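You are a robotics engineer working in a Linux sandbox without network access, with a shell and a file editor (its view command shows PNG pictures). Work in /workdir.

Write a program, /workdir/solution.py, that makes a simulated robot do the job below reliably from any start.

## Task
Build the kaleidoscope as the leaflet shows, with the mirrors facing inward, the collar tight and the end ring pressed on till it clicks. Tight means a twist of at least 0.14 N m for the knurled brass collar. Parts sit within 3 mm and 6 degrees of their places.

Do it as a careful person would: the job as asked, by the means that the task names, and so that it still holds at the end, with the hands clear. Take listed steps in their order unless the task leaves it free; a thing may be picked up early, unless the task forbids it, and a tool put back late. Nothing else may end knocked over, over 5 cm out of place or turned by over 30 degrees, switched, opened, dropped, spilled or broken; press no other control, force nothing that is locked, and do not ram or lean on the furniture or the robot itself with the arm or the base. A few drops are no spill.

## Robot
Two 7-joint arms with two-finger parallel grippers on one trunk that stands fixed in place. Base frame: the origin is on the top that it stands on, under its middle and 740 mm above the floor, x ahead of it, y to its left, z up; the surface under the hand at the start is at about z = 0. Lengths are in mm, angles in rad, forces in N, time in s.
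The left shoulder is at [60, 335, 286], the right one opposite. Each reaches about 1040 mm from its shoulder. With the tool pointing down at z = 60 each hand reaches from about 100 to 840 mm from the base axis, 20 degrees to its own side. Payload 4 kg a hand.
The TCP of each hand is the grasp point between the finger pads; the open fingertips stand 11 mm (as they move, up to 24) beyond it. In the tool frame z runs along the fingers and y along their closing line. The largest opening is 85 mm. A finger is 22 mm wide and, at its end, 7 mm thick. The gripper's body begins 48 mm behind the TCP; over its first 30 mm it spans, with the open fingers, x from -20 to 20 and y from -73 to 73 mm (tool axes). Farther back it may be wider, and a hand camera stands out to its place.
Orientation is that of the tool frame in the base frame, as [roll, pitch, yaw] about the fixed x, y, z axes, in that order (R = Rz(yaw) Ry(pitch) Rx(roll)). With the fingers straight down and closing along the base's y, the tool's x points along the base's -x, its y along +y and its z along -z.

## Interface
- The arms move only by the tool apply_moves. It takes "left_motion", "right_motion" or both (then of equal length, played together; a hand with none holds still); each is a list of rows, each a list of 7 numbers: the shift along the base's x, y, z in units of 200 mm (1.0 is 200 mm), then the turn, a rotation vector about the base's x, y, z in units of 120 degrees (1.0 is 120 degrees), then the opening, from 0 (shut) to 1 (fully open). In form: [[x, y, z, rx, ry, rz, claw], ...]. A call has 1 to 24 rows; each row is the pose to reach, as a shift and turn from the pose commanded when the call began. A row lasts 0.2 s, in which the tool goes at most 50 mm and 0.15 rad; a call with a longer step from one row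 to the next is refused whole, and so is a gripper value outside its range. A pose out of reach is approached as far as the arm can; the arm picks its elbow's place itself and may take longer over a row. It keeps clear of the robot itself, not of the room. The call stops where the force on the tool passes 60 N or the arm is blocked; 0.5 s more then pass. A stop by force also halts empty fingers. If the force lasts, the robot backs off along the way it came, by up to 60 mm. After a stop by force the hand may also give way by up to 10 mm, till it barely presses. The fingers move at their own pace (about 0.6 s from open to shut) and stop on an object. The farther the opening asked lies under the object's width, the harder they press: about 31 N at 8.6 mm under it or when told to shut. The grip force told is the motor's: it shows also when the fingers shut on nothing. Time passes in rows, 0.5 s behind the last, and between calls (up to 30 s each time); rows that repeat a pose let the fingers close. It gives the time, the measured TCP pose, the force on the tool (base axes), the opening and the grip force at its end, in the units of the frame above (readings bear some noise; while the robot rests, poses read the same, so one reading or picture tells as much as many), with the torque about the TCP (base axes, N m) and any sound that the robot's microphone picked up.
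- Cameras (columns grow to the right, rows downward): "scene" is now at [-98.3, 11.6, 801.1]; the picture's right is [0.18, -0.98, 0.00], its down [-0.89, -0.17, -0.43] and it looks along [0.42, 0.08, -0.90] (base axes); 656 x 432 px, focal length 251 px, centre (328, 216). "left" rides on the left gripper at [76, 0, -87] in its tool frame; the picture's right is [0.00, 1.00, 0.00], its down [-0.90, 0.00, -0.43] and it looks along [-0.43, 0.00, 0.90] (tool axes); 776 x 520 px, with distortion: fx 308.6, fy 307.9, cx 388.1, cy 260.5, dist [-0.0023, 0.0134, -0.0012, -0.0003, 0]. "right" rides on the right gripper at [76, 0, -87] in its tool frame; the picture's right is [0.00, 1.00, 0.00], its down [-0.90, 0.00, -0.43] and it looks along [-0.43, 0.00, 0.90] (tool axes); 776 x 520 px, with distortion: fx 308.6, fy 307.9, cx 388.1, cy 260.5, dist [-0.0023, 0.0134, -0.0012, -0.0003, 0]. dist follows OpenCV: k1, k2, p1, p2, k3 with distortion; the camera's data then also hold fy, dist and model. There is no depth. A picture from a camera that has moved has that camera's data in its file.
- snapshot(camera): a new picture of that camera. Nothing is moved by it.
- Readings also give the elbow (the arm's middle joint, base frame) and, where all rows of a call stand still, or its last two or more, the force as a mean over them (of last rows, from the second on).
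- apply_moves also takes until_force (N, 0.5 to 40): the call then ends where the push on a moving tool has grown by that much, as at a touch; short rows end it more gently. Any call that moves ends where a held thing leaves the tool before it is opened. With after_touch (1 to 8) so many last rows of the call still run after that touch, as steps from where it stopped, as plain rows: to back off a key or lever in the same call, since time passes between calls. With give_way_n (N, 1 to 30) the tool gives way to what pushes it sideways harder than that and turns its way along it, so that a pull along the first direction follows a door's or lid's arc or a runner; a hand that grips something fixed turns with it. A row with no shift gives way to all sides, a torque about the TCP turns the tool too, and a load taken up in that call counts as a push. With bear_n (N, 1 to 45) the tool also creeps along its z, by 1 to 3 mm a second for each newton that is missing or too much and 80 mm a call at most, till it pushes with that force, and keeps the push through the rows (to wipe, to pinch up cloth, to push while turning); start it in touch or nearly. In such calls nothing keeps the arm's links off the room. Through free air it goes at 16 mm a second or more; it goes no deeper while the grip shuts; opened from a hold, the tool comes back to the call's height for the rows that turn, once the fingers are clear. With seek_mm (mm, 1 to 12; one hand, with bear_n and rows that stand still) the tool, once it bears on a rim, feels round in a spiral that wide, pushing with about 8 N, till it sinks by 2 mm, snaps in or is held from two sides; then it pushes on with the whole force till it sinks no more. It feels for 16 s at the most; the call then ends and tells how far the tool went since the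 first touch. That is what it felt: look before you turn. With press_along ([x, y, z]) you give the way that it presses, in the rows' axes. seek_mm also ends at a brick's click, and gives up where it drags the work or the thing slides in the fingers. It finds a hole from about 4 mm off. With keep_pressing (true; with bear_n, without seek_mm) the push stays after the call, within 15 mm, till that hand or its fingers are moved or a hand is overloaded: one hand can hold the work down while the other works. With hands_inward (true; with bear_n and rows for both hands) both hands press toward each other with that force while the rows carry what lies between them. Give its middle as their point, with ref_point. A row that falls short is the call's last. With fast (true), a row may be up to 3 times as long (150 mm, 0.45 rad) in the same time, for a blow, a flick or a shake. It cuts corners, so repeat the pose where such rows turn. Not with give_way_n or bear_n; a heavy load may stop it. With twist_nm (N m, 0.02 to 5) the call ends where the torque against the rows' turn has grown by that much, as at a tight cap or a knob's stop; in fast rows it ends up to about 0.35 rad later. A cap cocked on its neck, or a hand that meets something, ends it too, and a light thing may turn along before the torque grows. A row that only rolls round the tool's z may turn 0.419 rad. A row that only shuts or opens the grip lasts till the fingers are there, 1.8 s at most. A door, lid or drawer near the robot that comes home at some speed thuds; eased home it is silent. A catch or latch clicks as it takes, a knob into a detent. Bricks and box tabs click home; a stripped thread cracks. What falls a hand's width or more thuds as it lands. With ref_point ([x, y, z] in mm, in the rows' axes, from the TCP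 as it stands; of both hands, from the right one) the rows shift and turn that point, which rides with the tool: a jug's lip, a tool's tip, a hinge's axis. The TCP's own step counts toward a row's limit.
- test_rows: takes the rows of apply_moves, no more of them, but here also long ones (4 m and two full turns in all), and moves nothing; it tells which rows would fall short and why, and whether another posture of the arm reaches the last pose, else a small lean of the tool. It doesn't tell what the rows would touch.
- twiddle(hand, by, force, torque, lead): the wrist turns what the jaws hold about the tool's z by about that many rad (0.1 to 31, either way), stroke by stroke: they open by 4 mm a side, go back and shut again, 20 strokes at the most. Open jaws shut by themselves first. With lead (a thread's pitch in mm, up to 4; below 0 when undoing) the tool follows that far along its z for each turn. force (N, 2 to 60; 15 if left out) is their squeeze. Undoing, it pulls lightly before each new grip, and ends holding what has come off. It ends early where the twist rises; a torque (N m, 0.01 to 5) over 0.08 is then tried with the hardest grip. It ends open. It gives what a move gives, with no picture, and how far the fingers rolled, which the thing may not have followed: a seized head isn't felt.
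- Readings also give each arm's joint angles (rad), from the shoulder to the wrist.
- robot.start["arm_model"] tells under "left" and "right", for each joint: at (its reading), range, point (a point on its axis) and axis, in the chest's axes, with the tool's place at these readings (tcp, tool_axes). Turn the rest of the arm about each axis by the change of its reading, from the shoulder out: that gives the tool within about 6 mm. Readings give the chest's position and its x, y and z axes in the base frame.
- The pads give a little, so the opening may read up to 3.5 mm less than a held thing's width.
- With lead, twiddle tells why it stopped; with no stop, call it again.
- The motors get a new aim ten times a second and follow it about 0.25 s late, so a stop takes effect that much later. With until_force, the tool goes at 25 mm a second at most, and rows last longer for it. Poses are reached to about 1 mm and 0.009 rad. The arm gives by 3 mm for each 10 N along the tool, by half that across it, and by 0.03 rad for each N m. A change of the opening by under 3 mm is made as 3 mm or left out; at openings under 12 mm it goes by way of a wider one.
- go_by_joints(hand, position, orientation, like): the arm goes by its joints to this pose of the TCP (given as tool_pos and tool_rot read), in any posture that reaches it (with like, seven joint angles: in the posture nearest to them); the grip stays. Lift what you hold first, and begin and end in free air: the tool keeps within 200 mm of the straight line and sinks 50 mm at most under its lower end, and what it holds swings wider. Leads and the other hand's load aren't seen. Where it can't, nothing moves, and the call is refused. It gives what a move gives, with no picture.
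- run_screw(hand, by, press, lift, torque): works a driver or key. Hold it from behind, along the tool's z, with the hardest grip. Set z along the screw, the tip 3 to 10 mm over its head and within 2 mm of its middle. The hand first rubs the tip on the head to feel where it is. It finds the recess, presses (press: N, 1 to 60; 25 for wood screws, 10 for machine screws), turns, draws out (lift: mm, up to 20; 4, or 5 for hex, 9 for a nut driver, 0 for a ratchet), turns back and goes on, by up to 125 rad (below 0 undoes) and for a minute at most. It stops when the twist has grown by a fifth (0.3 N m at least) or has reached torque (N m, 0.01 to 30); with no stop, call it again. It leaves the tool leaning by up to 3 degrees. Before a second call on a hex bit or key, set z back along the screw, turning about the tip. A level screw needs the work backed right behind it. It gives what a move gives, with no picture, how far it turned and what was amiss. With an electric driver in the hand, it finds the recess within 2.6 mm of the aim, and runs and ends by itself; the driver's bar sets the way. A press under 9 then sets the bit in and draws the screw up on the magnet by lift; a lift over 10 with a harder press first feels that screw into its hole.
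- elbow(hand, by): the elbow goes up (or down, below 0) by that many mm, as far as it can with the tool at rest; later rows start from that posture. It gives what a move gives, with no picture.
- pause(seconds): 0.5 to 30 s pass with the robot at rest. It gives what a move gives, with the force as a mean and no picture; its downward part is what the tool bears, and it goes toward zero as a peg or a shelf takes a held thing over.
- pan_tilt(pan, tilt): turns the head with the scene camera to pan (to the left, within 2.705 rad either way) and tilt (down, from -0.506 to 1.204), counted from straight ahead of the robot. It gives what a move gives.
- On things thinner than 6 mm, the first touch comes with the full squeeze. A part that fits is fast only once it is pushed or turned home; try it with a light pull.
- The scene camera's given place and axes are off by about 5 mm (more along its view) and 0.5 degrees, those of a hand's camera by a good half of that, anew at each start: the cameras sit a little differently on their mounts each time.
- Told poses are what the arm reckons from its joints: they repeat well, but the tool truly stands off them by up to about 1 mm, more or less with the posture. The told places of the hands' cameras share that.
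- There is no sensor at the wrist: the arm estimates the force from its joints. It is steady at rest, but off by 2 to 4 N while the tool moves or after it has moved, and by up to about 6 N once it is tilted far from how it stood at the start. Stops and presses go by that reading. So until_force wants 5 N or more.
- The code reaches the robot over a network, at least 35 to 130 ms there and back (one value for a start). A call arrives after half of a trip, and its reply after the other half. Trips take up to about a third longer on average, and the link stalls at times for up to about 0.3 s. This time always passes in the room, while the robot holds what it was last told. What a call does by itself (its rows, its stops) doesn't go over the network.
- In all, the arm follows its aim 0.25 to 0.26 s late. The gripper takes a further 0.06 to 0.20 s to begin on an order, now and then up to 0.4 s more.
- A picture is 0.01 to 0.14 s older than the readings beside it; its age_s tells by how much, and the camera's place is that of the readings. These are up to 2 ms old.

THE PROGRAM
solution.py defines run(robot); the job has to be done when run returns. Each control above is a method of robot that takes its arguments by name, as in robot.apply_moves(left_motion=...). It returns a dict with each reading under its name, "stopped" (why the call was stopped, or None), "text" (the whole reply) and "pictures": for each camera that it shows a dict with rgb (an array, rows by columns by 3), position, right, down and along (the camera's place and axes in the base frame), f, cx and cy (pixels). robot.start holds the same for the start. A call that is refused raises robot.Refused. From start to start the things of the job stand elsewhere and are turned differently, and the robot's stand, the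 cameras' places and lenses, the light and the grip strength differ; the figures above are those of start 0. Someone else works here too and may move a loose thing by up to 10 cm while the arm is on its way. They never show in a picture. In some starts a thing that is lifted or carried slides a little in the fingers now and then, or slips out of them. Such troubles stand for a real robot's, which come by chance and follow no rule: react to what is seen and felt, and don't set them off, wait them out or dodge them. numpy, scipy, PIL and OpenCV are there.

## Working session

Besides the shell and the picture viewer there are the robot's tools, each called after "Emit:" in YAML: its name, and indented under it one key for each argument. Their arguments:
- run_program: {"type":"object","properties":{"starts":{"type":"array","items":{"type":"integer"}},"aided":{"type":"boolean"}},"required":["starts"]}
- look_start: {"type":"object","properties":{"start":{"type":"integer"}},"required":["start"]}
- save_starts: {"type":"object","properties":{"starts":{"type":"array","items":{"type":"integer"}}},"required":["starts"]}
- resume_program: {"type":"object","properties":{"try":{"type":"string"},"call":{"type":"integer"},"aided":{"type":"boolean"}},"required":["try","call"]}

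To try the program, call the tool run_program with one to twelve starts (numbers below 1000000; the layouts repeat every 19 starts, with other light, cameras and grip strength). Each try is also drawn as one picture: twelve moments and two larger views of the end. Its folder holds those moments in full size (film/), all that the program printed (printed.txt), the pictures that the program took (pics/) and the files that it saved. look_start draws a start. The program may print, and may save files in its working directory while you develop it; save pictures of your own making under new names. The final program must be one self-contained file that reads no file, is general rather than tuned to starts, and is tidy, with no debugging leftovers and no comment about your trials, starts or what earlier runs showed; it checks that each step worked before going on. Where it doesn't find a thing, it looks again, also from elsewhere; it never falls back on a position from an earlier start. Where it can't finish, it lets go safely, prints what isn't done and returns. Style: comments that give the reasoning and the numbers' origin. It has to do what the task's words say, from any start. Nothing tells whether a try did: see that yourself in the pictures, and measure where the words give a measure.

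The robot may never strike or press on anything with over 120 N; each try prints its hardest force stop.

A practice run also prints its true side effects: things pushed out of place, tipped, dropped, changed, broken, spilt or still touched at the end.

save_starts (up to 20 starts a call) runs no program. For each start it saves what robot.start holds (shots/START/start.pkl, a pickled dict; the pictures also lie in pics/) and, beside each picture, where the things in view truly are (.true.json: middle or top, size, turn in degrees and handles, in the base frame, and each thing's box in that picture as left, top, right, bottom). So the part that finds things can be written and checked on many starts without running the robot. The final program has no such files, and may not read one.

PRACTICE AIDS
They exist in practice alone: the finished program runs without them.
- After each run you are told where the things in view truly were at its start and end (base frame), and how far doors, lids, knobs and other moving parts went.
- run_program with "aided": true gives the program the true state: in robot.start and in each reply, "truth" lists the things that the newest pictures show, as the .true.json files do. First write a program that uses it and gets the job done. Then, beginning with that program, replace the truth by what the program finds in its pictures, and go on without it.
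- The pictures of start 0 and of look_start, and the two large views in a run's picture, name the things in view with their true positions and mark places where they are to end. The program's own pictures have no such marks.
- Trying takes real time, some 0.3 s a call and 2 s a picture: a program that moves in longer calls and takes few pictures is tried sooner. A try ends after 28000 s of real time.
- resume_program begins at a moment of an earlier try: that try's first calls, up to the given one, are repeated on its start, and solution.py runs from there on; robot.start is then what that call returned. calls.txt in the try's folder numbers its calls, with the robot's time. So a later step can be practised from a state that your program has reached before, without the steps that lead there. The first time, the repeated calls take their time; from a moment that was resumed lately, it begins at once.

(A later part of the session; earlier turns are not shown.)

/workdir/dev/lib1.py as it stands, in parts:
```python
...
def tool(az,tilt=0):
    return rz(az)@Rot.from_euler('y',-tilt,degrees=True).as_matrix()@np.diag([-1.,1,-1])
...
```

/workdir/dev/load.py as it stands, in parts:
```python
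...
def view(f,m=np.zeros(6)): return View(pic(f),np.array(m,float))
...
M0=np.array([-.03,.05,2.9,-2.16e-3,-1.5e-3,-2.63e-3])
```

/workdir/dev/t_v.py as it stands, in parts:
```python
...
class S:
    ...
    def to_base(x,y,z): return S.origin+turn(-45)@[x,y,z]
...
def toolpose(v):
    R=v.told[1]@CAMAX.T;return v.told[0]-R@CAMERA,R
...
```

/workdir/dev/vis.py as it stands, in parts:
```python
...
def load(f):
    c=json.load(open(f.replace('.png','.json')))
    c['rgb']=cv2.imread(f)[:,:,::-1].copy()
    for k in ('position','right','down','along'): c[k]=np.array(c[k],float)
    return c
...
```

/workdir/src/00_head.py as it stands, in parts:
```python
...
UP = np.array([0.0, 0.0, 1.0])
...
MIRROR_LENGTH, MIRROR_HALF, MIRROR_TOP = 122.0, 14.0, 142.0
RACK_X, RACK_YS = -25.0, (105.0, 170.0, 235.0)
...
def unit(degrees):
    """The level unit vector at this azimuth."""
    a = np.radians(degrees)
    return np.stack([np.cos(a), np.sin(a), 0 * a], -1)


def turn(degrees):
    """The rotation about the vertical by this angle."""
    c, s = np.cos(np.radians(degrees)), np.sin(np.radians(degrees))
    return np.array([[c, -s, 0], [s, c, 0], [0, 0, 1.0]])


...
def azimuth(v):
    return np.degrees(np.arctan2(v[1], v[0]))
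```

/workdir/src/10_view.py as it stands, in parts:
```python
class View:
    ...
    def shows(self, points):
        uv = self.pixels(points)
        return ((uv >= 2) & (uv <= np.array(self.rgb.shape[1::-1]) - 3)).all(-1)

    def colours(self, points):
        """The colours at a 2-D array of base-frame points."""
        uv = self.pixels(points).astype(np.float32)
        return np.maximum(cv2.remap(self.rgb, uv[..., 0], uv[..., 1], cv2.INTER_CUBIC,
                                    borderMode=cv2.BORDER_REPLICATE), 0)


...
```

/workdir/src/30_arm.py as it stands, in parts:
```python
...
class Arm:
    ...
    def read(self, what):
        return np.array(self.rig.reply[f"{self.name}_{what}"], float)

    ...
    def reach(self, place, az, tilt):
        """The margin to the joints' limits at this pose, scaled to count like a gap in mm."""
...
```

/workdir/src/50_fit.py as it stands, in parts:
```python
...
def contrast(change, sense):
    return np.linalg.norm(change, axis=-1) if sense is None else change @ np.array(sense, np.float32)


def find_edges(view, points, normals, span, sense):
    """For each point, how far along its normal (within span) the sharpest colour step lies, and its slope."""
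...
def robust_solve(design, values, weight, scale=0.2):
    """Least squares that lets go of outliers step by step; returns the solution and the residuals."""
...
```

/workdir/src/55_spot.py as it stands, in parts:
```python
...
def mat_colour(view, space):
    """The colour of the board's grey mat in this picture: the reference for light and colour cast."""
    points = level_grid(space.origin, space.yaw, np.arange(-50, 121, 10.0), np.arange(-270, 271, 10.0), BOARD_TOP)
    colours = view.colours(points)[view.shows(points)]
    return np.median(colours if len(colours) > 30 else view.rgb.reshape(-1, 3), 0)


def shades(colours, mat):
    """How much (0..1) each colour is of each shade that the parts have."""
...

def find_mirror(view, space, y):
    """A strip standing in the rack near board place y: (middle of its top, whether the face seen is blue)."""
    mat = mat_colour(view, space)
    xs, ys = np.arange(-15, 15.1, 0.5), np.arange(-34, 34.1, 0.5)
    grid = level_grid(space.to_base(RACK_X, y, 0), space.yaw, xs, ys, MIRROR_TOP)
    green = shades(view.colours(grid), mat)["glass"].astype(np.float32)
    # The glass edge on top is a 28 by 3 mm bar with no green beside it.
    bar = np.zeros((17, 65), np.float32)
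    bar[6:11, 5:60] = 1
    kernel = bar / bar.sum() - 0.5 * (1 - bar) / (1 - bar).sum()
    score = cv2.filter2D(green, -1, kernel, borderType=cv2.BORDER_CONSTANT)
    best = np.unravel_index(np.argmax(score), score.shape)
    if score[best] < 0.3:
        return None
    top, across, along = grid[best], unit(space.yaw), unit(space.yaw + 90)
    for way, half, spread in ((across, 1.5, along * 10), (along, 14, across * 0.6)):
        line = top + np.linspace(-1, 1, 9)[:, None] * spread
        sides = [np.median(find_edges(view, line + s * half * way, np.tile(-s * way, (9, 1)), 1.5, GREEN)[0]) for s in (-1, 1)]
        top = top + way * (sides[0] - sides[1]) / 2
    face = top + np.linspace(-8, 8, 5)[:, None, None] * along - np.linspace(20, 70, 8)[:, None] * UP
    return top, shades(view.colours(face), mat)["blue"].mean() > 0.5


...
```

```bash
cd /workdir; cat runs/009_start0/printed.txt | head -120; ls runs/009_start0/pics | head -100
```

```text
  level 0 [0.42 0.42 0.4 ]
  settle 0 [-0.27 -0.02  0.28]
grip t 8.6 p [333.  311.1 153. ] z [-1.13  1.13] az -135.02 F [1.4, -1.4, -0.3] M [0.44, 0.01, 0.01] w 2.6 25.8
  level 5 [-1.54  0.41  0.2 ]
servo [276.39 219.19 142.13] 0.96 foot [ 14.2   -0.39 132.87] err tool [0.46 1.29 2.1 ]
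  settle 2 [ 0.   -0.04  0.3 ]
in (0, 0) t 27.3 p [273.4 207.2 271.5] z [0.41 1.54] az -195.01 F [1.3, -2.3, -0.8] M [0.47, 0.17, -0.06] w 2.6 25.7
      [0.41 0.45 3.5 ]
servo [276.28 219.22 142.13] 0.94 foot [ 13.97  -0.27 132.87] err tool [-0.15 -0.4   3.  ]
  settle 1 [ 0.05  0.02 -0.2 ]
in (0, 0.3) t 32.3 p [273.3 207.5 271.4] z [0.41 1.54] az -195.01 F [-0.3, -1.2, 0.6] M [0.29, -0.12, -0.09] w 2.6 25.5
      [0.12 0.31 3.6 ]
servo [276.23 219.31 142.13] 0.94 foot [ 14.09  -0.58 132.87] err tool [0.02 0.04 2.6 ]
  settle 12 [ 0.    0.06 -0.4 ]
in (0, -0.3) t 50.2 p [273.2 208.1 275. ] z [-1.52  2.06] az -195.01 F [-0.8, -0.8, 1.7] M [0.28, -0.17, 0.05] w 2.6 25.6 stopped in row 8 (left hand): the force on the tool changed by as much as was asked; the commanded pose now lies on the row's line, as far along as the tool got
      [-0.2  -0.48 -0.  ]
servo [276.51 219.25 142.13] 0.96 foot [ 14.2   -0.38 132.87] err tool [0.09 0.16 1.9 ]
  settle 2 [0.13 0.08 0.4 ]
in (0, 0.55) t 56.4 p [272.9 207.5 272. ] z [0.41 1.54] az -195.01 F [-0.1, -0.4, 0.3] M [0.13, -0.07, -0.18] w 2.6 25.8
      [-0.25  0.41  3.  ]
servo [276.43 219.32 142.13] 0.94 foot [ 14.15  -0.72 132.87] err tool [ 0.37 -0.24  2.6 ]
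  settle 3 [-0.13  0.06  0.  ]
in (0, -0.55) t 63.8 p [273.5 208.1 271.5] z [0.41 1.54] az -195.01 F [-0.6, -1.1, 0.2] M [0.31, -0.24, 0.09] w 2.6 25.7
      [ 0.22 -0.63  3.5 ]
servo [276.34 218.93 142.13] 0.96 foot [ 14.17  -0.26 132.87] err tool [0.06 0.51 2.6 ]
  settle 6 [-0.2   0.01  0.5 ]
in (0.6, 0) t 74.8 p [273.8 207.5 271.9] z [0.41 1.54] az -195.01 F [0.4, -1.7, 0.6] M [0.29, -0.04, -0.01] w 2.6 25.7
      [ 0.68 -0.07  3.1 ]
servo [276.47 219.28 142.13] 0.93 foot [ 14.17  -0.48 132.87] err tool [-0.35 -0.14  2.9 ]
  settle 1 [ 0.12 -0.02  0.2 ]
in (-0.6, 0) t 79.8 p [272.5 207.8 271.8] z [0.41 1.54] az -195.01 F [0.0, -1.1, 0.6] M [0.19, -0.13, 0.09] w 2.6 25.9
      [-0.69  0.12  3.2 ]
servo [276.36 218.87 142.13] 0.93 foot [ 14.36  -0.03 132.87] err tool [ 0.72 -0.11  2.  ]
  settle 3 [-0.    0.04  0.3 ]
in (1, 0) t 87.3 p [274.2 207.5 274.9] z [0.41 1.54] az -195.01 F [1.1, 0.5, 0.7] M [0.12, -0.08, 0.0] w 2.6 26.3 stopped in row 10 (left hand): the force on the tool changed by as much as was asked; the commanded pose now lies on the row's line, as far along as the tool got
      [1.22 0.   0.1 ]
servo [276.23 219.27 142.13] 0.96 foot [ 13.68  -0.24 132.87] err tool [-0.84 -0.02  2.9 ]
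  settle 5 [-0.16  0.05  0.5 ]
in (-1, 0) t 96.8 p [272.5 207.8 274.8] z [-1.52  2.06] az -195.01 F [-0.5, -1.2, 0.6] M [0.3, -0.04, -0.03] w 2.6 25.8 stopped in row 8 (left hand): the force on the tool changed by as much as was asked; the commanded pose now lies on the row's line, as far along as the tool got
      [-1.22  0.29  0.2 ]
servo [276.35 219.03 142.13] 0.90 foot [ 14.12  -0.11 132.87] err tool [0.36 0.08 2.9 ]
  settle 4 [ 0.02 -0.04  0.5 ]
in (0, 0) t 105.4 p [273.  207.8 272.2] z [0.41 1.54] az -195.01 F [0.6, -1.0, 0.3] M [0.11, -0.05, 0.03] w 2.6 25.6
      [-0.21  0.09  2.8 ]
servo [276.45 219.22 142.13] 0.96 foot [ 14.25  -0.24 132.87] err tool [0.3 0.1 2.2]
  settle 2 [-0.16  0.08 -0.5 ]
in (0, 0) t 111.5 p [273.7 207.8 271.3] z [0.41 1.54] az -195.01 F [0.0, -1.0, -0.4] M [0.24, -0.06, 0.0] w 2.6 25.9
      [ 0.55 -0.01  3.7 ]
servo [276.42 219.17 142.13] 0.94 foot [ 14.06  -0.44 132.87] err tool [-0.15 -0.01  2.1 ]
  settle 1 [0.24 0.06 0.  ]
in (0, 0) t 116.5 p [273.2 207.6 271.5] z [-1.52  2.06] az -195.01 F [0.3, -1.4, 1.9] M [0.24, -0.04, -0.15] w 2.6 25.9
      [-0.31  0.07  3.5 ]
servo [276.44 219.16 142.13] 0.93 foot [ 14.14  -0.34 132.87] err tool [ 0.11 -0.08  2.1 ]
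  settle 3 [-0.11 -0.12  0.2 ]
in t 123.9 p [273.  207.7 271.7] z [0.41 1.54] az -195.01 F [0.8, -1.4, 0.9] M [0.39, 0.07, -0.2] w 2.6 26.4
deep t 128.5 p [273.6 207.4 179. ] z [0.41 1.54] az -195.01 F [1.9, -1.2, 1.1] M [0.25, 0.13, -0.08] w 2.6 25.5
open t 130.0 p [273.5 207.5 178.7] z [0.41 1.54] az -195.01 F [1.6, -1.1, 1.4] M [0.22, 0.11, -0.08] w 13.9 0.0
  level 3 [-1.83 -0.42  0.4 ]
  settle 2 [-0.32 -0.02  0.28]
grip t 145.6 p [379.1 357.1 152.9] z [-0.42  1.83] az -135.08 F [1.4, -0.3, -0.7] M [0.25, -0.06, -0.03] w 2.6 25.8
  level 3 [-0.41  1.54  1.6 ]
servo [276.12 219.   142.13] 0.86 foot [ 13.01   0.22 132.77] err tool [ 1.03 -0.48  1.8 ]
  settle 2 [ 0.17  0.38 -0.2 ]
seek t 171.9 p [286.9 223.1 196.4] z [0.13 1.07] az -74.69 F [0.1, -1.6, 2.3] M [0.35, -0.02, -0.01] w 2.6 25.7
deep t 176.6 p [287.  223.  178.7] z [0.13 1.07] az -74.69 F [0.2, -0.6, 0.9] M [0.2, 0.1, 0.13] w 2.6 25.7
open t 178.1 p [287.  223.  178.7] z [0.13 1.07] az -74.69 F [0.2, -0.3, 1.2] M [0.15, 0.09, 0.12] w 13.9 0.2
  level 4 [-1.13 -1.13  1.4 ]
  settle 2 [ 0.05 -0.16  0.48]
grip t 195.0 p [424.8 402.7 153. ] z [-1.12  1.13] az -135.08 F [-0.4, -0.2, -0.2] M [0.2, -0.04, -0.06] w 2.6 26.0
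  level 3 [ 2.54  2.54 -1.19]
servo [276.47 218.9  142.13] 0.83 foot [ 13.87  -0.86 132.87] err tool [ 0.54 -0.04  2.  ]
put t 211.4 p [255.3 212.9 278.2] z [121.9  121.55] az 44.79 F [1.5, -0.4, -0.6] M [0.17, 0.22, 0.12] w 2.6 26.0
put t 212.8 p [255.3 213.2 273.3] z [121.9  121.55] az 44.79 F [-1.1, -1.1, 0.2] M [0.21, -0.28, 0.02] w 2.6 26.0
put t 214.3 p [253.3 214.3 273.1] z [120.8  122.64] az 45.30 F [1.4, -0.8, -0.1] M [0.27, -0.05, -0.03] w 2.6 25.8
put t 215.8 p [249.8 211.4 274. ] z [123.06 120.37] az 44.88 F [1.1, -0.8, -0.8] M [0.28, 0.02, -0.07] w 2.6 26.3
put t 217.3 p [258.6 219.  274. ] z [66.61 59.11] az 45.15 F [-1.2, -3.0, -0.4] M [0.41, -0.23, -0.09] w 2.6 25.5
put t 218.7 p [266.  227.1 273.3] z [-1.13  3.95] az 45.01 F [-1.4, -2.4, 0.8] M [0.28, -0.45, -0.08] w 2.6 25.3
in t 221.4 p [266.7 227.  267.5] z [-1.13  3.95] az 45.01 F [0.3, -2.2, 0.3] M [0.34, -0.12, 0.02] w 2.6 26.1
put t 222.8 p [267.1 227.5 267.6] z [-1.13  3.95] az 45.01 F [1.0, -2.0, 0.5] M [0.4, -0.12, -0.01] w 2.6 25.9
deep t 227.5 p [267.3 227.4 178.1] z [-2.54  5.37] az 45.01 F [2.9, -1.6, 1.2] M [0.24, 0.25, 0.12] w 2.6 25.5
open t 229.0 p [267.4 227.4 178.3] z [-1.13  3.95] az 45.01 F [2.2, -1.2, 1.9] M [0.26, 0.24, 0.11] w 13.9 0.1
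000_left.json
000_left.png
000_right.json
000_right.png
000_scene.json
000_scene.png
018_left.json
018_left.png
024_left.json
024_left.png
029_left.json
029_left.png
047_left.json
047_left.png
053_left.json
053_left.png
060_left.json
060_left.png
071_left.json
071_left.png
076_left.json
076_left.png
083_left.json
083_left.png
092_left.json
092_left.png
101_left.json
101_left.png
107_left.json
107_left.png
112_left.json
112_left.png
119_left.json
119_left.png
121_left.json
121_left.png
125_left.json
125_left.png
145_left.json
145_left.png
150_left.json
150_left.png
152_left.json
152_left.png
154_left.json
154_left.png
157_left.json
157_left.png
179_left.json
179_left.png
182_left.json
182_left.png
186_left.json
186_left.png
189_left.json
189_left.png
194_left.json
194_left.png
196_left.json
196_left.png
199_left.json
199_left.png
201_left.json
201_left.png
203_left.json
203_left.png
```

```bash
cd /workdir; python3 dev/mont.py /tmp/m.png 2 1 0 runs/009_start0/pics/018_left.png runs/009_start0/pics/145_left.png runs/009_start0/pics/179_left.png start0/pics/000_scene.png; cat dev/mont.py; ls runs/010_start0 runs/016_start0; cat runs/016_start0/printed.txt | cut -c1-230 | head -90
```

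```text
import sys,cv2,numpy as np,glob
# usage: mont.py out cols scale rot files...
out,cols,sc,rot=sys.argv[1],int(sys.argv[2]),float(sys.argv[3]),int(sys.argv[4])
ims=[]
for f in sys.argv[5:]:
    i=cv2.imread(f)
    if rot: i=cv2.rotate(i,cv2.ROTATE_180)
    i=cv2.resize(i,None,fx=sc,fy=sc,interpolation=cv2.INTER_CUBIC if sc>=1 else cv2.INTER_AREA)
    cv2.putText(i,'/'.join(f.split('/')[-3:]).replace('pics/','').replace('.png',''),(5,16),0,.5,(0,255,255),1)
    ims.append(i)
H=max(i.shape[0] for i in ims);W=max(i.shape[1] for i in ims)
ims=[np.pad(i,((0,H-i.shape[0]),(0,W-i.shape[1]),(0,0))) for i in ims]
while len(ims)%cols: ims.append(ims[0]*0)
cv2.imwrite(out,np.vstack([np.hstack(ims[i:i+cols]) for i in range(0,len(ims),cols)]))
runs/010_start0:
calls.txt
film
film.png
pics
printed.txt
solution.py

runs/016_start0:
calls.txt
film
film.png
pics
printed.txt
solution.py
  level 0 [-0.07 -2.26 -2.78]
  settle 1 [-0.26  0.04  0.38]
at t 432.1 p [181.8 151.   59.8] z [-173.73  170.66] az -224.84 F [0.0, 0.2, 0.7] M [0.09, -0.12, 0.01] w 60.4 0.0 q [0.461, 0.574, -0.614, 2.334, 0.452, 0.62, -0.658]
grip t 434.0 p [182.1 151.1  59.3] z [-169.94  171.72] az -224.94 F [0.2, 0.1, 0.6] M [-0.11, -0.01, -0.03] w 43.9 30.7
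  level 4 [ 0.57  2.75 -0.01]
  settle 6 [-0.03 -0.13  0.11]
down t 455.1 p [277.6 217.7 188.7] z [-168.4   170.51] az -225.00 F [1.5, -1.8, 1.2] M [0.31, 0.15, 0.07] w 43.9 30.8 stopped in row 6 (left hand): the force on the tool changed by as much as was asked; the commanded pose now lies
clear bottom at [276.67 218.67 167.4 ]
open t 456.4 p [277.7 217.7 188.6] z [-169.81  169.1 ] az -224.97 F [1.5, -1.8, 0.7] M [0.33, 0.15, 0.07] w 54.5 0.1
  level 2 [ 0.78 -1.44 -1.68]
  settle 0 [-0.12 -0.34 -0.22]
at t 467.1 p [115.5  82.4  46.5] z [-124.41  121.81] az -224.90 F [1.3, -1.9, -1.3] M [0.38, 0.21, -0.02] w 66.3 0.0 q [0.792, 0.616, -0.616, 2.311, 0.515, 0.518, -1.037]
grip t 469.1 p [115.5  82.5  46.5] z [-124.41  121.81] az -224.90 F [0.1, -1.2, 0.8] M [0.14, -0.07, 0.02] w 50.5 30.9
  level 0 [ 2.89 -0.72 -2.85]
  settle 3 [0.04 0.07 0.4 ]
down t 483.8 p [278.3 217.1 187.2] z [-124.54  120.28] az -224.84 F [-0.1, -1.2, 1.8] M [0.36, -0.14, 0.15] w 50.5 30.4 stopped in row 13 (left hand): the force on the tool changed by as much as was asked; the commanded pose now l
dish bottom at [276.3  219.03 160.7 ]
open t 485.1 p [278.3 217.1 187.2] z [-124.54  120.28] az -224.84 F [-0.1, -1.1, 1.1] M [0.35, -0.18, 0.16] w 60.4 0.1
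  level 3 [ 0.28  2.54 -2.4 ]
  settle 1 [ 0.19  0.25 -0.01]
at t 498.3 p [244.5  88.5  59.4] z [ 2.54 -0.28] az -224.86 F [0.2, -1.6, 0.3] M [0.37, -0.01, 0.04] w 60.4 0.1 q [0.483, 0.548, -0.578, 2.286, 0.679, 0.475, -0.827]
grip t 500.3 p [244.5  88.5  59.6] z [ 2.54 -0.28] az -224.86 F [0.1, -1.6, 0.5] M [0.37, -0.02, 0.03] w 43.9 30.1
  level 0 [1.13 1.7  1.6 ]
  settle 1 [ 0.08 -0.16 -0.6 ]
down t 511.2 p [276.5 219.2 199.2] z [ 0.28 -2.54] az -225.09 F [1.3, -2.0, 1.9] M [0.32, 0.29, 0.04] w 43.9 30.9 stopped in row 9 (left hand): the force on the tool changed by as much as was asked; the commanded pose now lies on 
frost bottom at [276.64 219.02 177.6 ]
open t 512.6 p [276.5 219.2 199.1] z [ 0.28 -2.54] az -225.09 F [1.5, -2.3, 1.2] M [0.37, 0.3, 0.04] w 54.5 0.0
  level 1 [-1.84 -2.41  1.6 ]
  settle 0 [-0.3   0.32 -0.04]
at t 522.8 p [177.8  21.   46.5] z [-2.41  1.84] az -225.09 F [-0.2, -1.6, 0.4] M [0.24, -0.15, 0.03] w 73.6 0.1 q [0.702, 0.663, -0.696, 2.206, 0.833, 0.56, -1.246]
grip t 524.8 p [177.8  21.   46.5] z [-2.41  1.84] az -225.09 F [0.3, -2.1, 0.8] M [0.36, -0.06, 0.03] w 57.1 30.9
  level 2 [ 0.42 -0.42 -1.4 ]
  settle 9 [ 0.18 -0.17 -0.1 ]
down t 551.9 p [276.7 218.7 187.8] z [-1.83  0.99] az -224.92 F [1.7, -1.0, 1.1] M [0.27, 0.09, 0.02] w 57.1 30.8 stopped in row 24 (left hand): the force on the tool changed by as much as was asked; the commanded pose now lies on
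ring bottom at [276.47 218.93 161.3 ]
push t 553.3 p [277.1 218.7 187.7] z [-1.83  0.99] az -224.92 F [0.6, 0.2, 7.2] M [0.2, 0.12, 0.02] w 57.1 30.3
push t 554.5 p [277.2 218.4 187.6] z [-0.29  2.54] az -224.98 F [0.7, 1.4, 13.4] M [0.25, 0.13, 0.03] w 57.1 30.6
push t 555.7 p [277.5 218.4 187.2] z [1.13 1.13] az -224.98 F [0.0, -0.5, 19.8] M [0.16, 0.29, 0.03] w 57.1 30.9
push t 556.9 p [277.1 218.1 185.8] z [1.12 1.13] az -224.92 F [-3.5, -0.7, 20.9] M [0.02, 0.01, -0.01] w 57.1 30.9 heard: snap
push t 558.1 p [277.3 217.9 184.3] z [-1.83  0.99] az -224.98 F [-3.9, -0.4, 21.9] M [0.15, 0.14, 0.12] w 57.1 30.4
open t 560.1 p [276.9 218.  184.3] z [-0.42 -0.42] az -224.98 F [1.0, -1.4, 0.5] M [0.23, 0.16, 0.03] w 67.7 0.1
```

View /tmp/m.png

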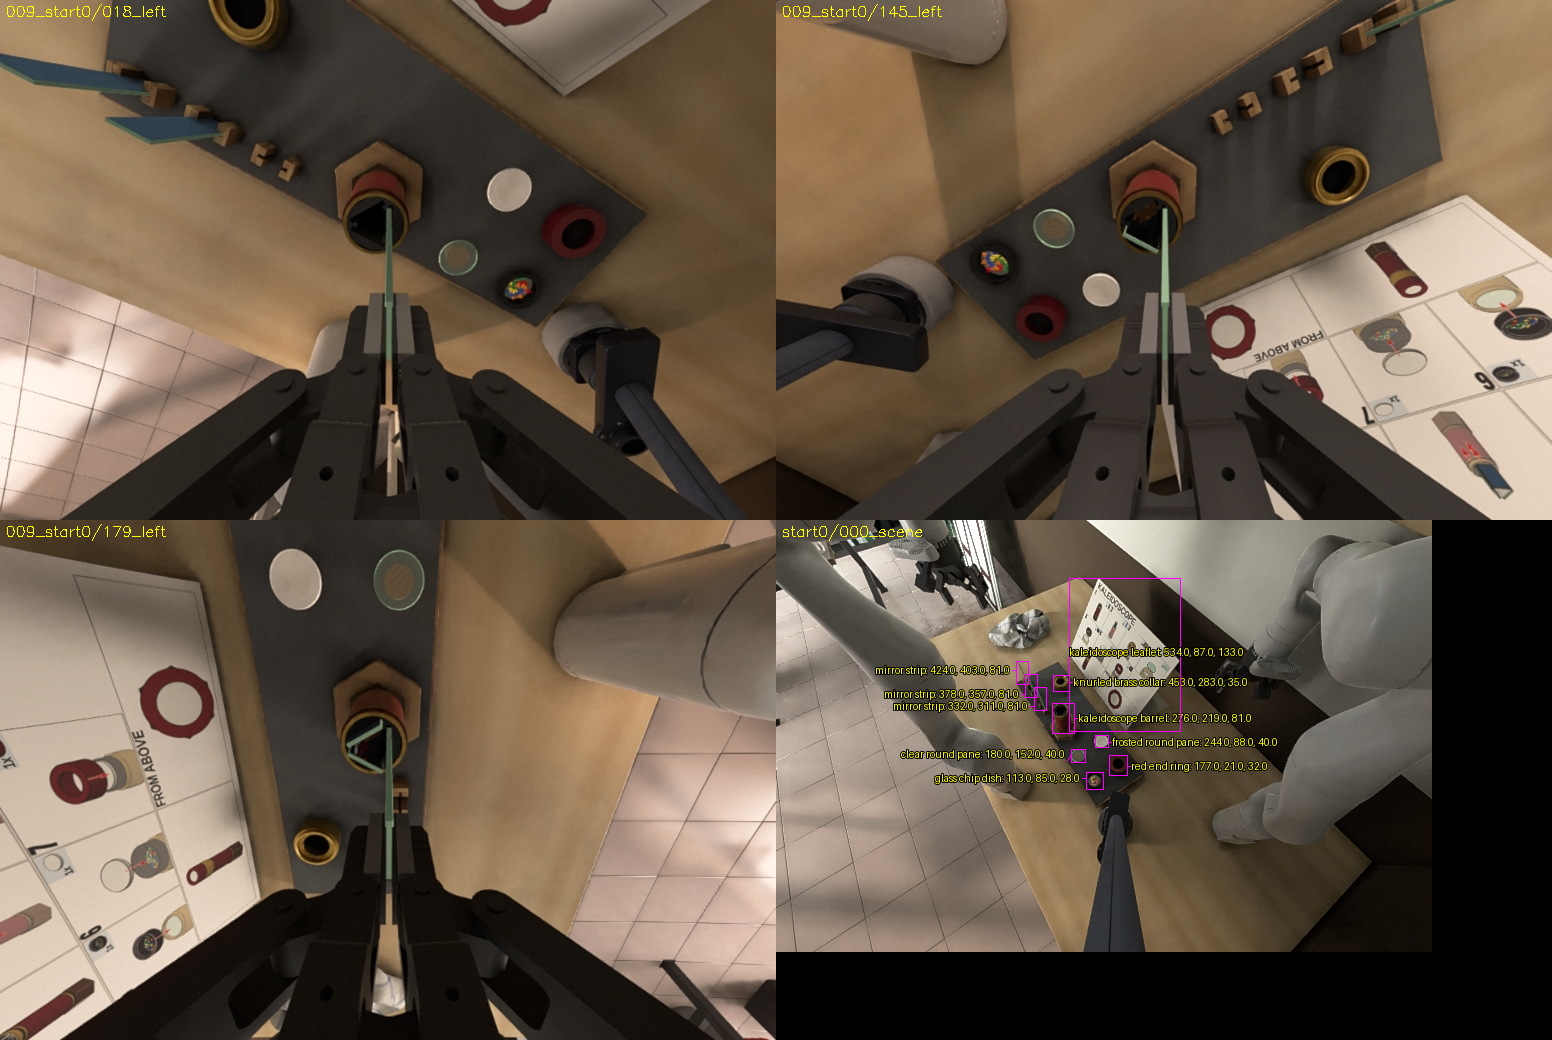

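```bash
cd /workdir; for r in 010 013 014; do echo == $r; sed -n '/^def run/,$p' runs/${r}_start0/solution.py; cut -c1-330 runs/${r}_start0/printed.txt | tail -32; done
```

```text
== 010
def run(robot):
    A=Arm(robot,'left')
    yaw=-45
    W=lambda x,y,z:B+rz(yaw)@[x,y,z]
    m=np.array([-0.03,0.05,2.9,-2.16e-3,-1.5e-3,-2.63e-3]);C=np.array([276.33,219.,142.13]);r=21.33
    B=np.array([*C[:2],0]);top=C[2]
    az=yaw+270
    A.go(W(0,0,220),az);A.go(W(80,170,220),az)
    A.go(W(80,170,90)+rz(az)@[76,0,0],az,mm=85);v=View(A.snap(),m)
    c,rr,ok,_=circle(v,W(80,170,44),16,BRASS,spans=(5,2,1));print(c,rr,ok,W(80,170,44))
    A.go(W(80,170,90),az);v=View(A.snap(),m)
    for z in (42,44,46): print(circle(v,[*c[:2],z],16,BRASS,spans=(5,2,1))[:3])
    c=W(80,170,0)
    p=c+[0,0,26+tip(56)]
    A.go(p,az,mm=75);A.level(tool(az));A.settle(p,tol=(.4,.5,.6));A.snap()
    A.step(mm=0,hold=2);A.show('grip');A.snap()
    zb=A.p[2]-20
    A.go([*A.p[:2],220],az);A.snap()
    A.go(W(0,0,top+zb+25)+rz(az)@[60,0,0],az);A.snap()
    A.go(W(0,0,top+zb+16),az);A.level(tool(az));A.settle(W(0,0,top+zb+16),tol=(.3,.3,.6));A.snap()
    A.step([0,0,-34],n=24,hold=0,until_force=5);A.show('down');print('bottom',A.p[2]-zb);A.snap()
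    A.step(mm=66,hold=2);A.show('open');A.snap()
[452.97 282.62  44.  ] 16.551795744724544 1.0 [453.11 282.64  44.  ]
(array([452.81, 282.59,  42.  ]), np.float64(16.80913598175143), np.float64(0.9888888888888889))
(array([453.63, 283.39,  44.  ]), np.float64(16.552983975127937), np.float64(1.0))
(array([454.46, 284.19,  46.  ]), np.float64(16.29809496952482), np.float64(1.0))
  level 2 [-1.    1.83 -1.6 ]
  settle 3 [-0.18  0.05 -0.26]
grip t 255.2 p [453.7 282.4  45.5] z [ 3.96 -1.11] az -134.79 F [0.4, -1.8, 0.0] M [0.14, -0.02, 0.06] w 56.1 30.8
  level 3 [-1.13 -1.12  2.4 ]
  settle 1 [ 0.02 -0.26 -0.53]
down t 269.4 p [275.9 219.2 165.5] z [-1.12  1.13] az -135.14 F [-0.5, -0.5, 2.2] M [0.17, -0.02, 0.1] w 56.1 31.3 stopped in row 14 (left hand): the force on the tool changed by as much as was asked; the commanded pose now lies on the row's line, as far along as the tool got
bottom 140.0
open t 270.9 p [275.9 219.2 165.4] z [-1.12  1.13] az -135.14 F [0.0, -0.4, 1.9] M [0.15, 0.0, 0.09] w 66.3 0.2
== 013
def run(robot):
    A=Arm(robot,'left')
    for i in range(2):
        A.last=robot.twiddle(hand='left',by=16 if i==0 else 1,force=20,torque=.22,lead=1.5);A.show('tw',1)
        print({k:v for k,v in A.last.items() if not k.startswith(('left_','right_','text','chest'))})
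        A.snap()
    A.claw=68/85
    A.step(mm=0,hold=1);a0=A.az
    for i in range(8):
        A.step(w=[0,0,-np.radians(1.)],n=1,hold=2)
        print('%.1f %.2f %.1f |'%((a0-A.az+180)%360-180,A.last['left_moment'][2],A.F[2]),end=' ')
    A.step(mm=68,hold=1);A.show('open')
tw t 335.4 p [275.9 218.9 160.8] z [ 7.95 10.59] az 28.11 F [0.1, -2.8, 0.9] M [0.58, -0.28, 0.0] w 70.3 0.1 q [-0.497, 0.213, -1.112, 2.313, 0.3, 0.756, 1.824] fingers rolled: 16.005 strokes: 6
{'stopped': None, 'time_s': 335.4, 'head pan, tilt': [0.185, 1.126], 'fingers rolled': 16.005, 'strokes': 6, 'pictures': {}}
tw t 341.9 p [275.8 218.8 160.6] z [ 7.89 10.02] az -29.20 F [1.3, -0.6, 0.6] M [-0.03, -0.08, 0.09] w 70.3 0.1 q [-0.654, 0.424, -1.449, 2.309, 0.581, 0.869, 2.464] fingers rolled: 0.995 strokes: 1
{'stopped': None, 'time_s': 341.9, 'head pan, tilt': [0.185, 1.126], 'fingers rolled': 0.995, 'strokes': 1, 'pictures': {}}
1.0 -0.07 0.4 | 2.0 -0.10 -0.4 | 3.0 -0.06 0.8 | 3.9 0.15 0.7 | 5.0 -0.01 0.7 | 5.9 0.05 1.4 | 7.2 -0.11 0.7 | 8.1 -0.06 1.7 | open t 354.3 p [275.9 218.9 160.6] z [7.99 7.23] az -37.16 F [1.2, -1.3, 1.8] M [0.27, 0.02, -0.09] w 68.3 0.1
== 014
def run(robot):
    A=Arm(robot,'left')
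    for i in range(3):
        A.last=robot.twiddle(hand='left',by=8,force=20,torque=.22,lead=1.5);A.show('tw',1)
        print({k:v for k,v in A.last.items() if not k.startswith(('left_','right_','text','chest'))})
        if A.last['fingers rolled']<7.5: break
    A.claw=68/85;A.snap()
    A.go(A.p,225,mm=68)
    A.step(mm=0,hold=1);a0=A.az;A.snap()
    for i in range(30):
        A.step(w=[0,0,-np.radians(1.)],n=1,hold=2)
        print('%.1f %.2f |'%((a0-A.az+180)%360-180,A.last['left_moment'][2]),end=' ')
        if 'crack' in A.last['text'] or 'sound' in A.last['text']: A.show('SOUND')
    A.snap();A.step(mm=68,hold=1);A.show('open')
tw t 379.1 p [275.9 218.7 160.3] z [1.68 9.54] az -258.21 F [-0.1, -1.5, 0.5] M [0.34, -0.08, -0.09] w 71.0 0.2 q [-0.387, 0.18, -0.967, 2.311, 0.232, 0.747, 0.62] fingers rolled: 1.658 strokes: 3 stopped: the twist at the wrist rose to the torque asked for
{'stopped': 'the twist at the wrist rose to the torque asked for', 'time_s': 379.1, 'head pan, tilt': [0.185, 1.126], 'fingers rolled': 1.658, 'strokes': 3, 'pictures': {}}
0.5 -0.08 | 1.6 0.06 | 2.4 0.18 | 3.0 0.51 | 4.1 0.34 | 4.8 0.54 | 5.9 0.42 | 7.1 0.49 | 8.3 0.19 | 9.5 0.20 | 10.2 0.22 | 11.5 0.00 | 11.7 0.33 | 12.9 0.56 | 13.6 0.77 | 14.3 0.82 | 15.7 0.70 | 16.3 0.77 | 17.5 0.74 | 18.8 0.48 | 19.7 0.55 | 20.7 0.51 | 21.8 0.60 | 22.9 0.64 | 23.9 0.55 | 25.2 0.34 | 25.9 0.49 | 27.0 0.60 | 27.
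```

```bash
cd /workdir; sed -n '/^def run/,$p' runs/016_start0/solution.py;  sed -n '/^def run/,$p' runs/009_start0/solution.py; tail -5 runs/016_start0/calls.txt | cut -c1-200; python3 - <<E
import pickle
s=pickle.load(open('shots/0/start.pkl','rb'));print(s.keys());print(s['text'][-600:])
E
```

```text
def run(robot):
    A=Arm(robot,'left')
    yaw=-45
    B=np.array([276.33,219.,0])
    W=lambda x,y,z:B+rz(yaw)@[x,y,z]
    az=yaw+180
    A.go(W(0,0,240),A.az,mm=85)
    for name,x,y,zb,h,w,t,xc,d,seat in (('clear',-20,-115,38,1.5,44,14,4,2.4,165),('dish',-20,-210,20,11,50,10,0,5,165),('frost',70,-115,38,2,44,0,0,2.6,178),('ring',70,-210,20,16,57,0,0,9,178)):
        R=tool(az,t);f=np.array([xc,0,tip(w)-d]);c=W(x,y,zb+h)
        A.go([*A.p[:2],240],az,t,mm=w+16);A.go([*(c-R@f)[:2],240],az,t)
        A.go(c-R@f+[0,0,35],az,t);A.snap();A.go(c-R@f,az,t);A.level(R);A.settle(c,f,tol=(.4,.4,.4));A.show('at',1);A.snap()
        A.step(mm=0,hold=1);A.show('grip');f=A.R.T@(c-A.p);f[1]=0;A.snap()
        A.step([0,0,20]);A.go([*A.p[:2],240],az,t);A.snap()
        top=W(0,0,seat+h)
        A.go([*(top-R@f)[:2],240],az,t);A.go(top-R@f+[0,0,22]+rz(az)@[45,0,0],az,t);A.snap()
        A.go(top-R@f+[0,0,8],az,t);A.level(R);A.settle(top+[0,0,5],f,tol=(.2,.2,.6));A.snap()
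        A.step([0,0,-24],n=24,hold=0,until_force=5);A.show('down');print(name,'bottom at',(A.p+A.R@f)-[0,0,h]);A.snap()
        if name=='ring':
            for k in range(5):
                A.step([0,0,-2],n=2,hold=1);A.show('push')
                if A.F[2]>28: break
        A.step(mm=w+10,hold=1);A.show('open');A.step([0,0,15]);A.snap()
        A.go(top-R@f+[0,0,30]+rz(az)@[60,0,0],az,t);A.snap()
def run(robot):
    A=Arm(robot,'left')
    yaw=-45
    W=lambda x,y,z:B+rz(yaw)@[x,y,z]
    m=np.array([-0.03,0.05,2.9,-2.16e-3,-1.5e-3,-2.63e-3]);C=np.array([276.33,219.,142.13]);r=21.33
    B=np.array([*C[:2],0]);top=C[2]
    for k,(my,beta) in enumerate(((105,300),(170,60),(235,180))):
        A.go([*A.p[:2],max(220,A.p[2])]);A.go(W(-25,my,200),yaw+270,mm=25)
        pz=top-14+tip(3)
        A.go(W(-25,my,pz),yaw+270);A.level(tool(yaw+270));A.settle(W(-25,my,pz),tol=(.5,.4,.6))
        A.step(mm=0,hold=3);A.show('grip')
        zf=A.p[2]-(top-122)
        A.step([0,0,40],n=8);A.go(W(-25,my,290),yaw+270)
        az=yaw+270+beta;e=rz(yaw+beta)@[1,0,0]
        p=C+11.3*e+[0,0,zf+2]
        A.go(p+[0,0,12],az);A.level(tool(az));A.go(p,az)
        def see():
            v=View(A.snap(),m)
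            c,rr,ok,_=circle(v,C,r,BRASS)
            f,sl,wd=foot(v,A.p,A.R,zf)
            print('servo',c,'%.2f'%ok,'foot',f,'err tool',A.R.T@(c+11.3*e-A.p-A.R@(f-[14,0,0])))
            return c,f-[14,0,0]
        c,f=see()
        if k==0:
          for off in ((0,0),(0,.3),(0,-.3),(0,.55),(0,-.55),(.6,0),(-.6,0),(1,0),(-1,0),(0,0),(0,0),(0,0)):
            A.settle(c+11.3*e+[0,0,1.5]+A.R@[*off,0],f)
            z0=A.p[2]
            A.step([0,0,-5],n=10,hold=0,until_force=5);A.show('in %s'%(off,))
            print('     ',A.R.T@(A.p+A.R@f-c-11.3*e))
            ok=not A.last['stopped']
            A.step([0,0,z0-A.p[2]+1]);c,f=see()
          for i in range(8):
            A.settle(c+11.3*e+[0,0,1.5],f);z0=A.p[2]
            A.step([0,0,-5],n=10,hold=0,until_force=5);A.show('in')
            if not A.last['stopped']: break
            A.step([0,0,z0-A.p[2]+1])
          else: return
        elif k==1:
            A.settle(c+11.3*e+[0,0,1.5]+A.R@[.8,.8,0],f,tol=(.4,.4,.6))
            A.step(n=2,hold=0,bear_n=8,seek_mm=2);A.show('seek');A.snap()
            if A.p[2]-zf>top-3: return
        else:
            ex=tool(az)[:,0]
            corner=f+[14,0,0]
            def put(al,ac,z,t,n=3):
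                R=tool(az,t);q=c+ex*al+e*(11.3+ac)+[0,0,z]-R@corner
                A.step(q-A.p,Rot.from_matrix(R@A.R.T).as_rotvec(),n=n);A.show('put')
            put(10,-1.2,3,10);put(10,-1.2,-1.9,10);A.snap();put(10,1.1,-1.9,10);put(15,1.1,-1.9,10);A.snap();put(15,1.1,-1.9,5);put(15,.8,-1.9,0);A.snap()
            A.step([0,0,-5],n=10,hold=0,until_force=5);A.show('in')
            if A.last['stopped']: return
            put(14,0,-8,0)
        A.step([0,0,-(A.p[2]-tip(3)-top-12)],n=20,hold=0,until_force=6);A.show('deep');A.snap()
        A.step(mm=14,hold=2);A.show('open');A.snap()
        A.step([0,0,30]);A.step(mm=60,hold=2);A.snap()
    A.go(W(0,0,185)+rz(A.az)@[60,0,0],A.az,mm=85);A.snap()
    A.go(W(0,0,185)+rz(A.az)@[-30,0,0],A.az,mm=85);A.snap()
380 560.1 s apply_moves
381 561.1 s apply_moves
382 561.3 s snapshot
383 562.7 s apply_moves
384 562.8 s snapshot
dict_keys(['stopped', 'text', 'time_s', 'left_tool_pos', 'left_tool_rot', 'left_force', 'left_moment', 'left_grip_width', 'left_grip_force', 'left_joint angles', 'left_elbow', 'right_tool_pos', 'right_tool_rot', 'right_force', 'right_moment', 'right_grip_width', 'right_grip_force', 'right_joint angles', 'right_elbow', 'chest position', 'chest axes', 'head pan, tilt', 'pictures', 'arm_model'])
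0.0]
left_moment: [0.0, 0.0, 0.0]
left_grip_width: 85.1
left_grip_force: 0.1
left_joint angles: [0.093, 0.173, 0.571, 1.51, -0.093, 1.485, -2.662]
left_elbow: [136.0, 329.0, 700.0]
right_tool_pos: [364.4, -257.9, 244.6]
right_tool_rot: [3.142, 0.004, 3.14]
right_force: [0.0, 0.0, 0.0]
right_moment: [0.0, 0.0, 0.0]
right_grip_width: 85.1
right_grip_force: 0.0
right_joint angles: [-1.813, -0.367, -1.653, 1.96, -0.398, 1.176, -2.829]
right_elbow: [85.9, -175.1, 676.0]
chest position: [-0.0, -0.1, 285.7]
chest axes: [[1.0, 0.0, 0.0], [0.0, 1.0, 0.0], [0.0, 0.0, 1.0]]
head pan, tilt: [0.185, 1.126]
```

```bash
cd /workdir; python3 - <<'E'
s=open('src/55_spot.py').read()
i=s.index('def find_mirror')
s=s[:i]+'''def line_end(view, corner, along, across, reach):
    """The end of a strip's green glass edge that runs `along` to about `corner`, or None.

    It is sought in the plane of `along` and `across`, within `reach` (mm) each way.
    """
    cell = 0.5
    steps, sides = np.arange(-reach[0] - 20, reach[0] + 5.1, cell), np.arange(-reach[1] - 3, reach[1] + 3.1, cell)
    grid = corner + steps[:, None, None] * along + sides[:, None] * across
    green = cv2.blur(contrast(view.colours(grid), GREEN), (3, 3)) * view.shows(grid)
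    # Greener than 3 mm to either side, over the 20 mm before the end and not over the 5 mm after it.
    ridge = np.cumsum(np.clip(green[:, 6:-6] - np.maximum(green[:, :-12], green[:, 12:]), 0, 20), 0)
    score = (ridge[40:-10] - ridge[:-50]) / 40 - (ridge[50:] - ridge[40:-10]) / 10
    i, j = np.unravel_index(np.argmax(score), score.shape)
    if score[i, j] < 5:
        return None
    end, back = grid[i + 40, j + 6], np.arange(2, 18.0)
    for span in (1.2, 0.7):
        line = end - back[:, None] * along
        left, right = (find_edges(view, line + s * 1.4 * across, np.tile(s * across, (len(line), 1)), span, None)[0]
                       for s in (1, -1))
        end = end + across * robust_solve(np.c_[back ** 0, back], (left - right) / 2, np.ones(len(line)))[0][0]
    tip = end + np.array([[-0.5], [0], [0.5]]) * across
    return end + along * np.median(find_edges(view, tip, np.tile(along, (3, 1)), 2.0, np.negative(GREEN))[0])


def find_strip(view, guess, az, reach):
    """Middle of the top of an upright strip that runs along az, away from the camera; or None.

    Only its far end is used: at the near end the green top runs on into the green side.
    """
    end = line_end(view, guess + MIRROR_HALF * unit(az), unit(az), unit(az + 90), reach)
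    return None if end is None else end - MIRROR_HALF * unit(az)


def shows_blue(view, top, az, mat):
    """Whether the face that this view shows of an upright strip is its blue back."""
    face = top + np.linspace(-8, 8, 5)[:, None, None] * unit(az) - np.linspace(20, 70, 8)[:, None] * UP
    return shades(view.colours(face), mat)["blue"].mean() > 0.5


def strip_in_hand(view, place, tool, top):
    """Middles of the held strip's top and foot in tool axes, or None. `top` is where the top was gripped.

    The camera sees the strip edge-on, as a line from its far upper corner to its near lower corner.
    The upper one tells how far it has slid down, the lower one then how it hangs.
    """
    x, y, z = tool.T
    upper = line_end(view, place + tool @ top - MIRROR_HALF * x, -x, y, (14, 1.5))
    if upper is None:
        return None
    eye = (view.place - place) @ tool
    sight = (upper - view.place) @ tool
    slid = (eye + sight * (top[0] - MIRROR_HALF - eye[0]) / sight[0])[2] - top[2]
    # Less than 1.5 mm is the error of the pick itself.
    top = top + slid * (abs(slid) > 1.5) * UP
    lower = line_end(view, place + tool @ top + MIRROR_LENGTH * z + MIRROR_HALF * x, x, y, (25, 3))
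    return None if lower is None else (top, (lower - place) @ tool - [MIRROR_HALF, 0, 0])
'''
open('src/55_spot.py','w').write(s)
E
cat > dev/t_m.py <<'E'
exec(open('/workdir/dev/t_v.py').read().split("if __name__")[0])
for f in sorted(glob.glob('runs/009_start0/pics/*left.png'))[1:]:
    v=view(f,M0);p,R=toolpose(v)
    az=azimuth(R[:,1])-90
    if p[2]>270:
        top=np.array([0,0,10.9])
        u=line_end(v,p+R@top-14*R[:,0],-R[:,0],R[:,1],(14,1.5))
        print(f[-12:],p,None if u is None else (u-p)@R,strip_in_hand(v,p,R,top))
    else:
        g=np.array([276.33,219,154]);o=[]
        for s in (90,-90):
            t=find_strip(v,g+11.3*unit(az+s),az,(10,2))
            o.append(None if t is None else (t-g)@turn(az))
        print(f[-12:],p,az.round(),o)
for f in ['006_start0/pics/%03d'%n for n in (0,4,7,14,16)]+['009_start0/pics/018']:
    v=view('runs/'+f+'_left.png',M0)
    o=[]
    for y in RACK_YS:
        g=S.to_base(RACK_X,y,142);az=-45+(90 if (g-v.place)@unit(45)>0 else 270)
        t=find_strip(v,g,az,(15,15))
        o.append(None if t is None else (((t-S.origin)@turn(-45)).round(1),bool(shows_blue(v,t,az,mat_colour(v,S)))))
    print(f,((v.place-S.origin)@turn(-45)).round(),o)
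E
python3 dev/t_m.py; grep servo runs/009_start0/printed.txt | cut -c30-70
```

```text
018_left.png [274.14 208.87 276.1 ] [-15.53   0.    10.9 ] (array([0.  , 0.  , 9.28]), array([ -0.54,  -0.23, 131.28]))
024_left.png [274.25 207.15 277.19] [-15.61   0.01  10.9 ] (array([0.  , 0.  , 9.21]), array([ -0.96,  -0.25, 131.21]))
029_left.png [274.13 207.65 276.71] [-15.5    0.01  10.9 ] (array([0.  , 0.  , 9.32]), array([ -0.99,  -0.29, 131.32]))
047_left.png [274.34 207.78 275.91] [-15.61   0.02  10.9 ] (array([0. , 0. , 9.2]), array([ -0.79,  -0.21, 131.2 ]))
053_left.png [273.76 207.55 276.49] [-15.62   0.01  10.9 ] (array([0.  , 0.  , 9.19]), array([ -0.27,  -0.26, 131.19]))
060_left.png [274.25 207.77 276.59] [-15.55   0.01  10.9 ] (array([0.  , 0.  , 9.27]), array([ -0.3 ,  -0.28, 131.27]))
071_left.png [274.69 207.36 276.96] [-15.63   0.01  10.9 ] (array([0.  , 0.  , 9.18]), array([ -0.57,  -0.25, 131.18]))
076_left.png [273.44 207.34 275.99] [-15.68   0.02  10.9 ] (array([0.  , 0.  , 9.13]), array([ -0.22,  -0.24, 131.13]))
083_left.png [275.04 207.34 276.89] [-15.68   0.01  10.9 ] (array([0.  , 0.  , 9.13]), array([ -0.14,  -0.25, 131.13]))
092_left.png [273.81 207.52 276.82] [-15.58   0.01  10.9 ] (array([0.  , 0.  , 9.23]), array([ -0.4 ,  -0.31, 131.23]))
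101_left.png [274.04 207.74 276.3 ] [-15.7    0.01  10.9 ] (array([0.  , 0.  , 9.11]), array([ -0.11,  -0.25, 131.11]))
107_left.png [274.53 207.44 276.1 ] [-15.75   0.01  10.9 ] (array([0.  , 0.  , 9.06]), array([  0.47,  -0.24, 131.06]))
112_left.png [274.15 207.44 276.09] [-15.61   0.01  10.9 ] (array([0.  , 0.  , 9.21]), array([ -0.41,  -0.25, 131.21]))
119_left.png [274.43 207.18 177.61] -195.0 [array([12.09, 11.87,  0.  ]), None]
121_left.png [274.41 207.17 177.53] -195.0 [array([-0.76, 11.41,  0.  ]), None]
125_left.png [274.01 207.35 207.72] -195.0 [array([-0.17, 11.48,  0.  ]), None]
145_left.png [287.61 221.93 275.55] [-15.66   0.01  10.9 ] (array([0.  , 0.  , 9.14]), array([ -0.96,  -0.19, 131.14]))
150_left.png [287.32 223.59 195.13] -75.0 [None, None]
152_left.png [287.17 223.28 177.72] -75.0 [array([12.1, 11.6,  0. ]), None]
154_left.png [287.18 223.28 177.73] -75.0 [array([-0.3 , 11.77,  0.  ]), None]
157_left.png [286.91 223.19 207.32] -75.0 [array([-0.09, 11.57,  0.  ]), None]
179_left.png [268.45 226.28 275.68] [-15.27   0.01  10.9 ] (array([ 0. ,  0. , 10.9]), array([ -0.77,  -0.2 , 132.9 ]))
182_left.png [255.97 212.58 272.09] [-15.13   0.21  10.9 ] (array([ 0. ,  0. , 10.9]), array([ -0.32,  -0.14, 132.9 ]))
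186_left.png [250.25 211.14 273.14] [-15.1    0.19  10.9 ] (array([ 0. ,  0. , 10.9]), array([ -0.65,  -0.19, 132.9 ]))
189_left.png [266.4  226.65 271.95] [-15.27   0.02  10.9 ] (array([ 0. ,  0. , 10.9]), array([ -0.79,  -0.6 , 132.9 ]))
194_left.png [267.71 227.2  177.18] 45.0 [array([12.1, 12. ,  0. ]), None]
196_left.png [267.7  227.19 177.27] 45.0 [array([ 0.21, 11.82,  0.  ]), None]
199_left.png [267.82 226.67 207.27] 45.0 [array([-0.05, 11.56,  0.  ]), None]
201_left.png [318.85 261.63 183.95] 45.0 [array([-0.08, 11.85,  0.  ]), None]
203_left.png [254.43 196.67 183.63] 45.0 [array([-0.23, 11.38,  0.  ]), None]
006_start0/pics/000 [-129.  223.  446.] [(array([-24.8, 105.3, 142. ]), False), (array([-24.8, 170. , 142. ]), False), (array([-24.9, 235.1, 142. ]), False)]
006_start0/pics/004 [-13.   8. 269.] [None, None, None]
006_start0/pics/007 [ 13.   8. 268.] [(array([-24.8, 104.5, 142. ]), True), None, None]
006_start0/pics/014 [  0. -15. 268.] [(array([-24.8, 104.6, 142. ]), True), (array([-24.2, 169.9, 142. ]), True), (array([-23.1, 217.9, 142. ]), False)]
006_start0/pics/016 [  0. -75. 269.] [(array([-24.3, 104.9, 142. ]), True), (array([-19.3, 154.7, 142. ]), False), None]
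009_start0/pics/018 [ 70.  28. 361.] [None, (array([-25. , 169.6, 142. ]), True), (array([-25.1, 220.6, 142. ]), False)]
0.96 foot [ 14.2   -0.39 132.87] err tool
0.94 foot [ 13.97  -0.27 132.87] err tool
0.94 foot [ 14.09  -0.58 132.87] err tool
0.96 foot [ 14.2   -0.38 132.87] err tool
0.94 foot [ 14.15  -0.72 132.87] err tool
0.96 foot [ 14.17  -0.26 132.87] err tool
0.93 foot [ 14.17  -0.48 132.87] err tool
0.93 foot [ 14.36  -0.03 132.87] err tool
0.96 foot [ 13.68  -0.24 132.87] err tool
0.90 foot [ 14.12  -0.11 132.87] err tool
0.96 foot [ 14.25  -0.24 132.87] err tool
0.94 foot [ 14.06  -0.44 132.87] err tool
0.93 foot [ 14.14  -0.34 132.87] err tool
0.86 foot [ 13.01   0.22 132.77] err tool
0.83 foot [ 13.87  -0.86 132.87] err tool
```

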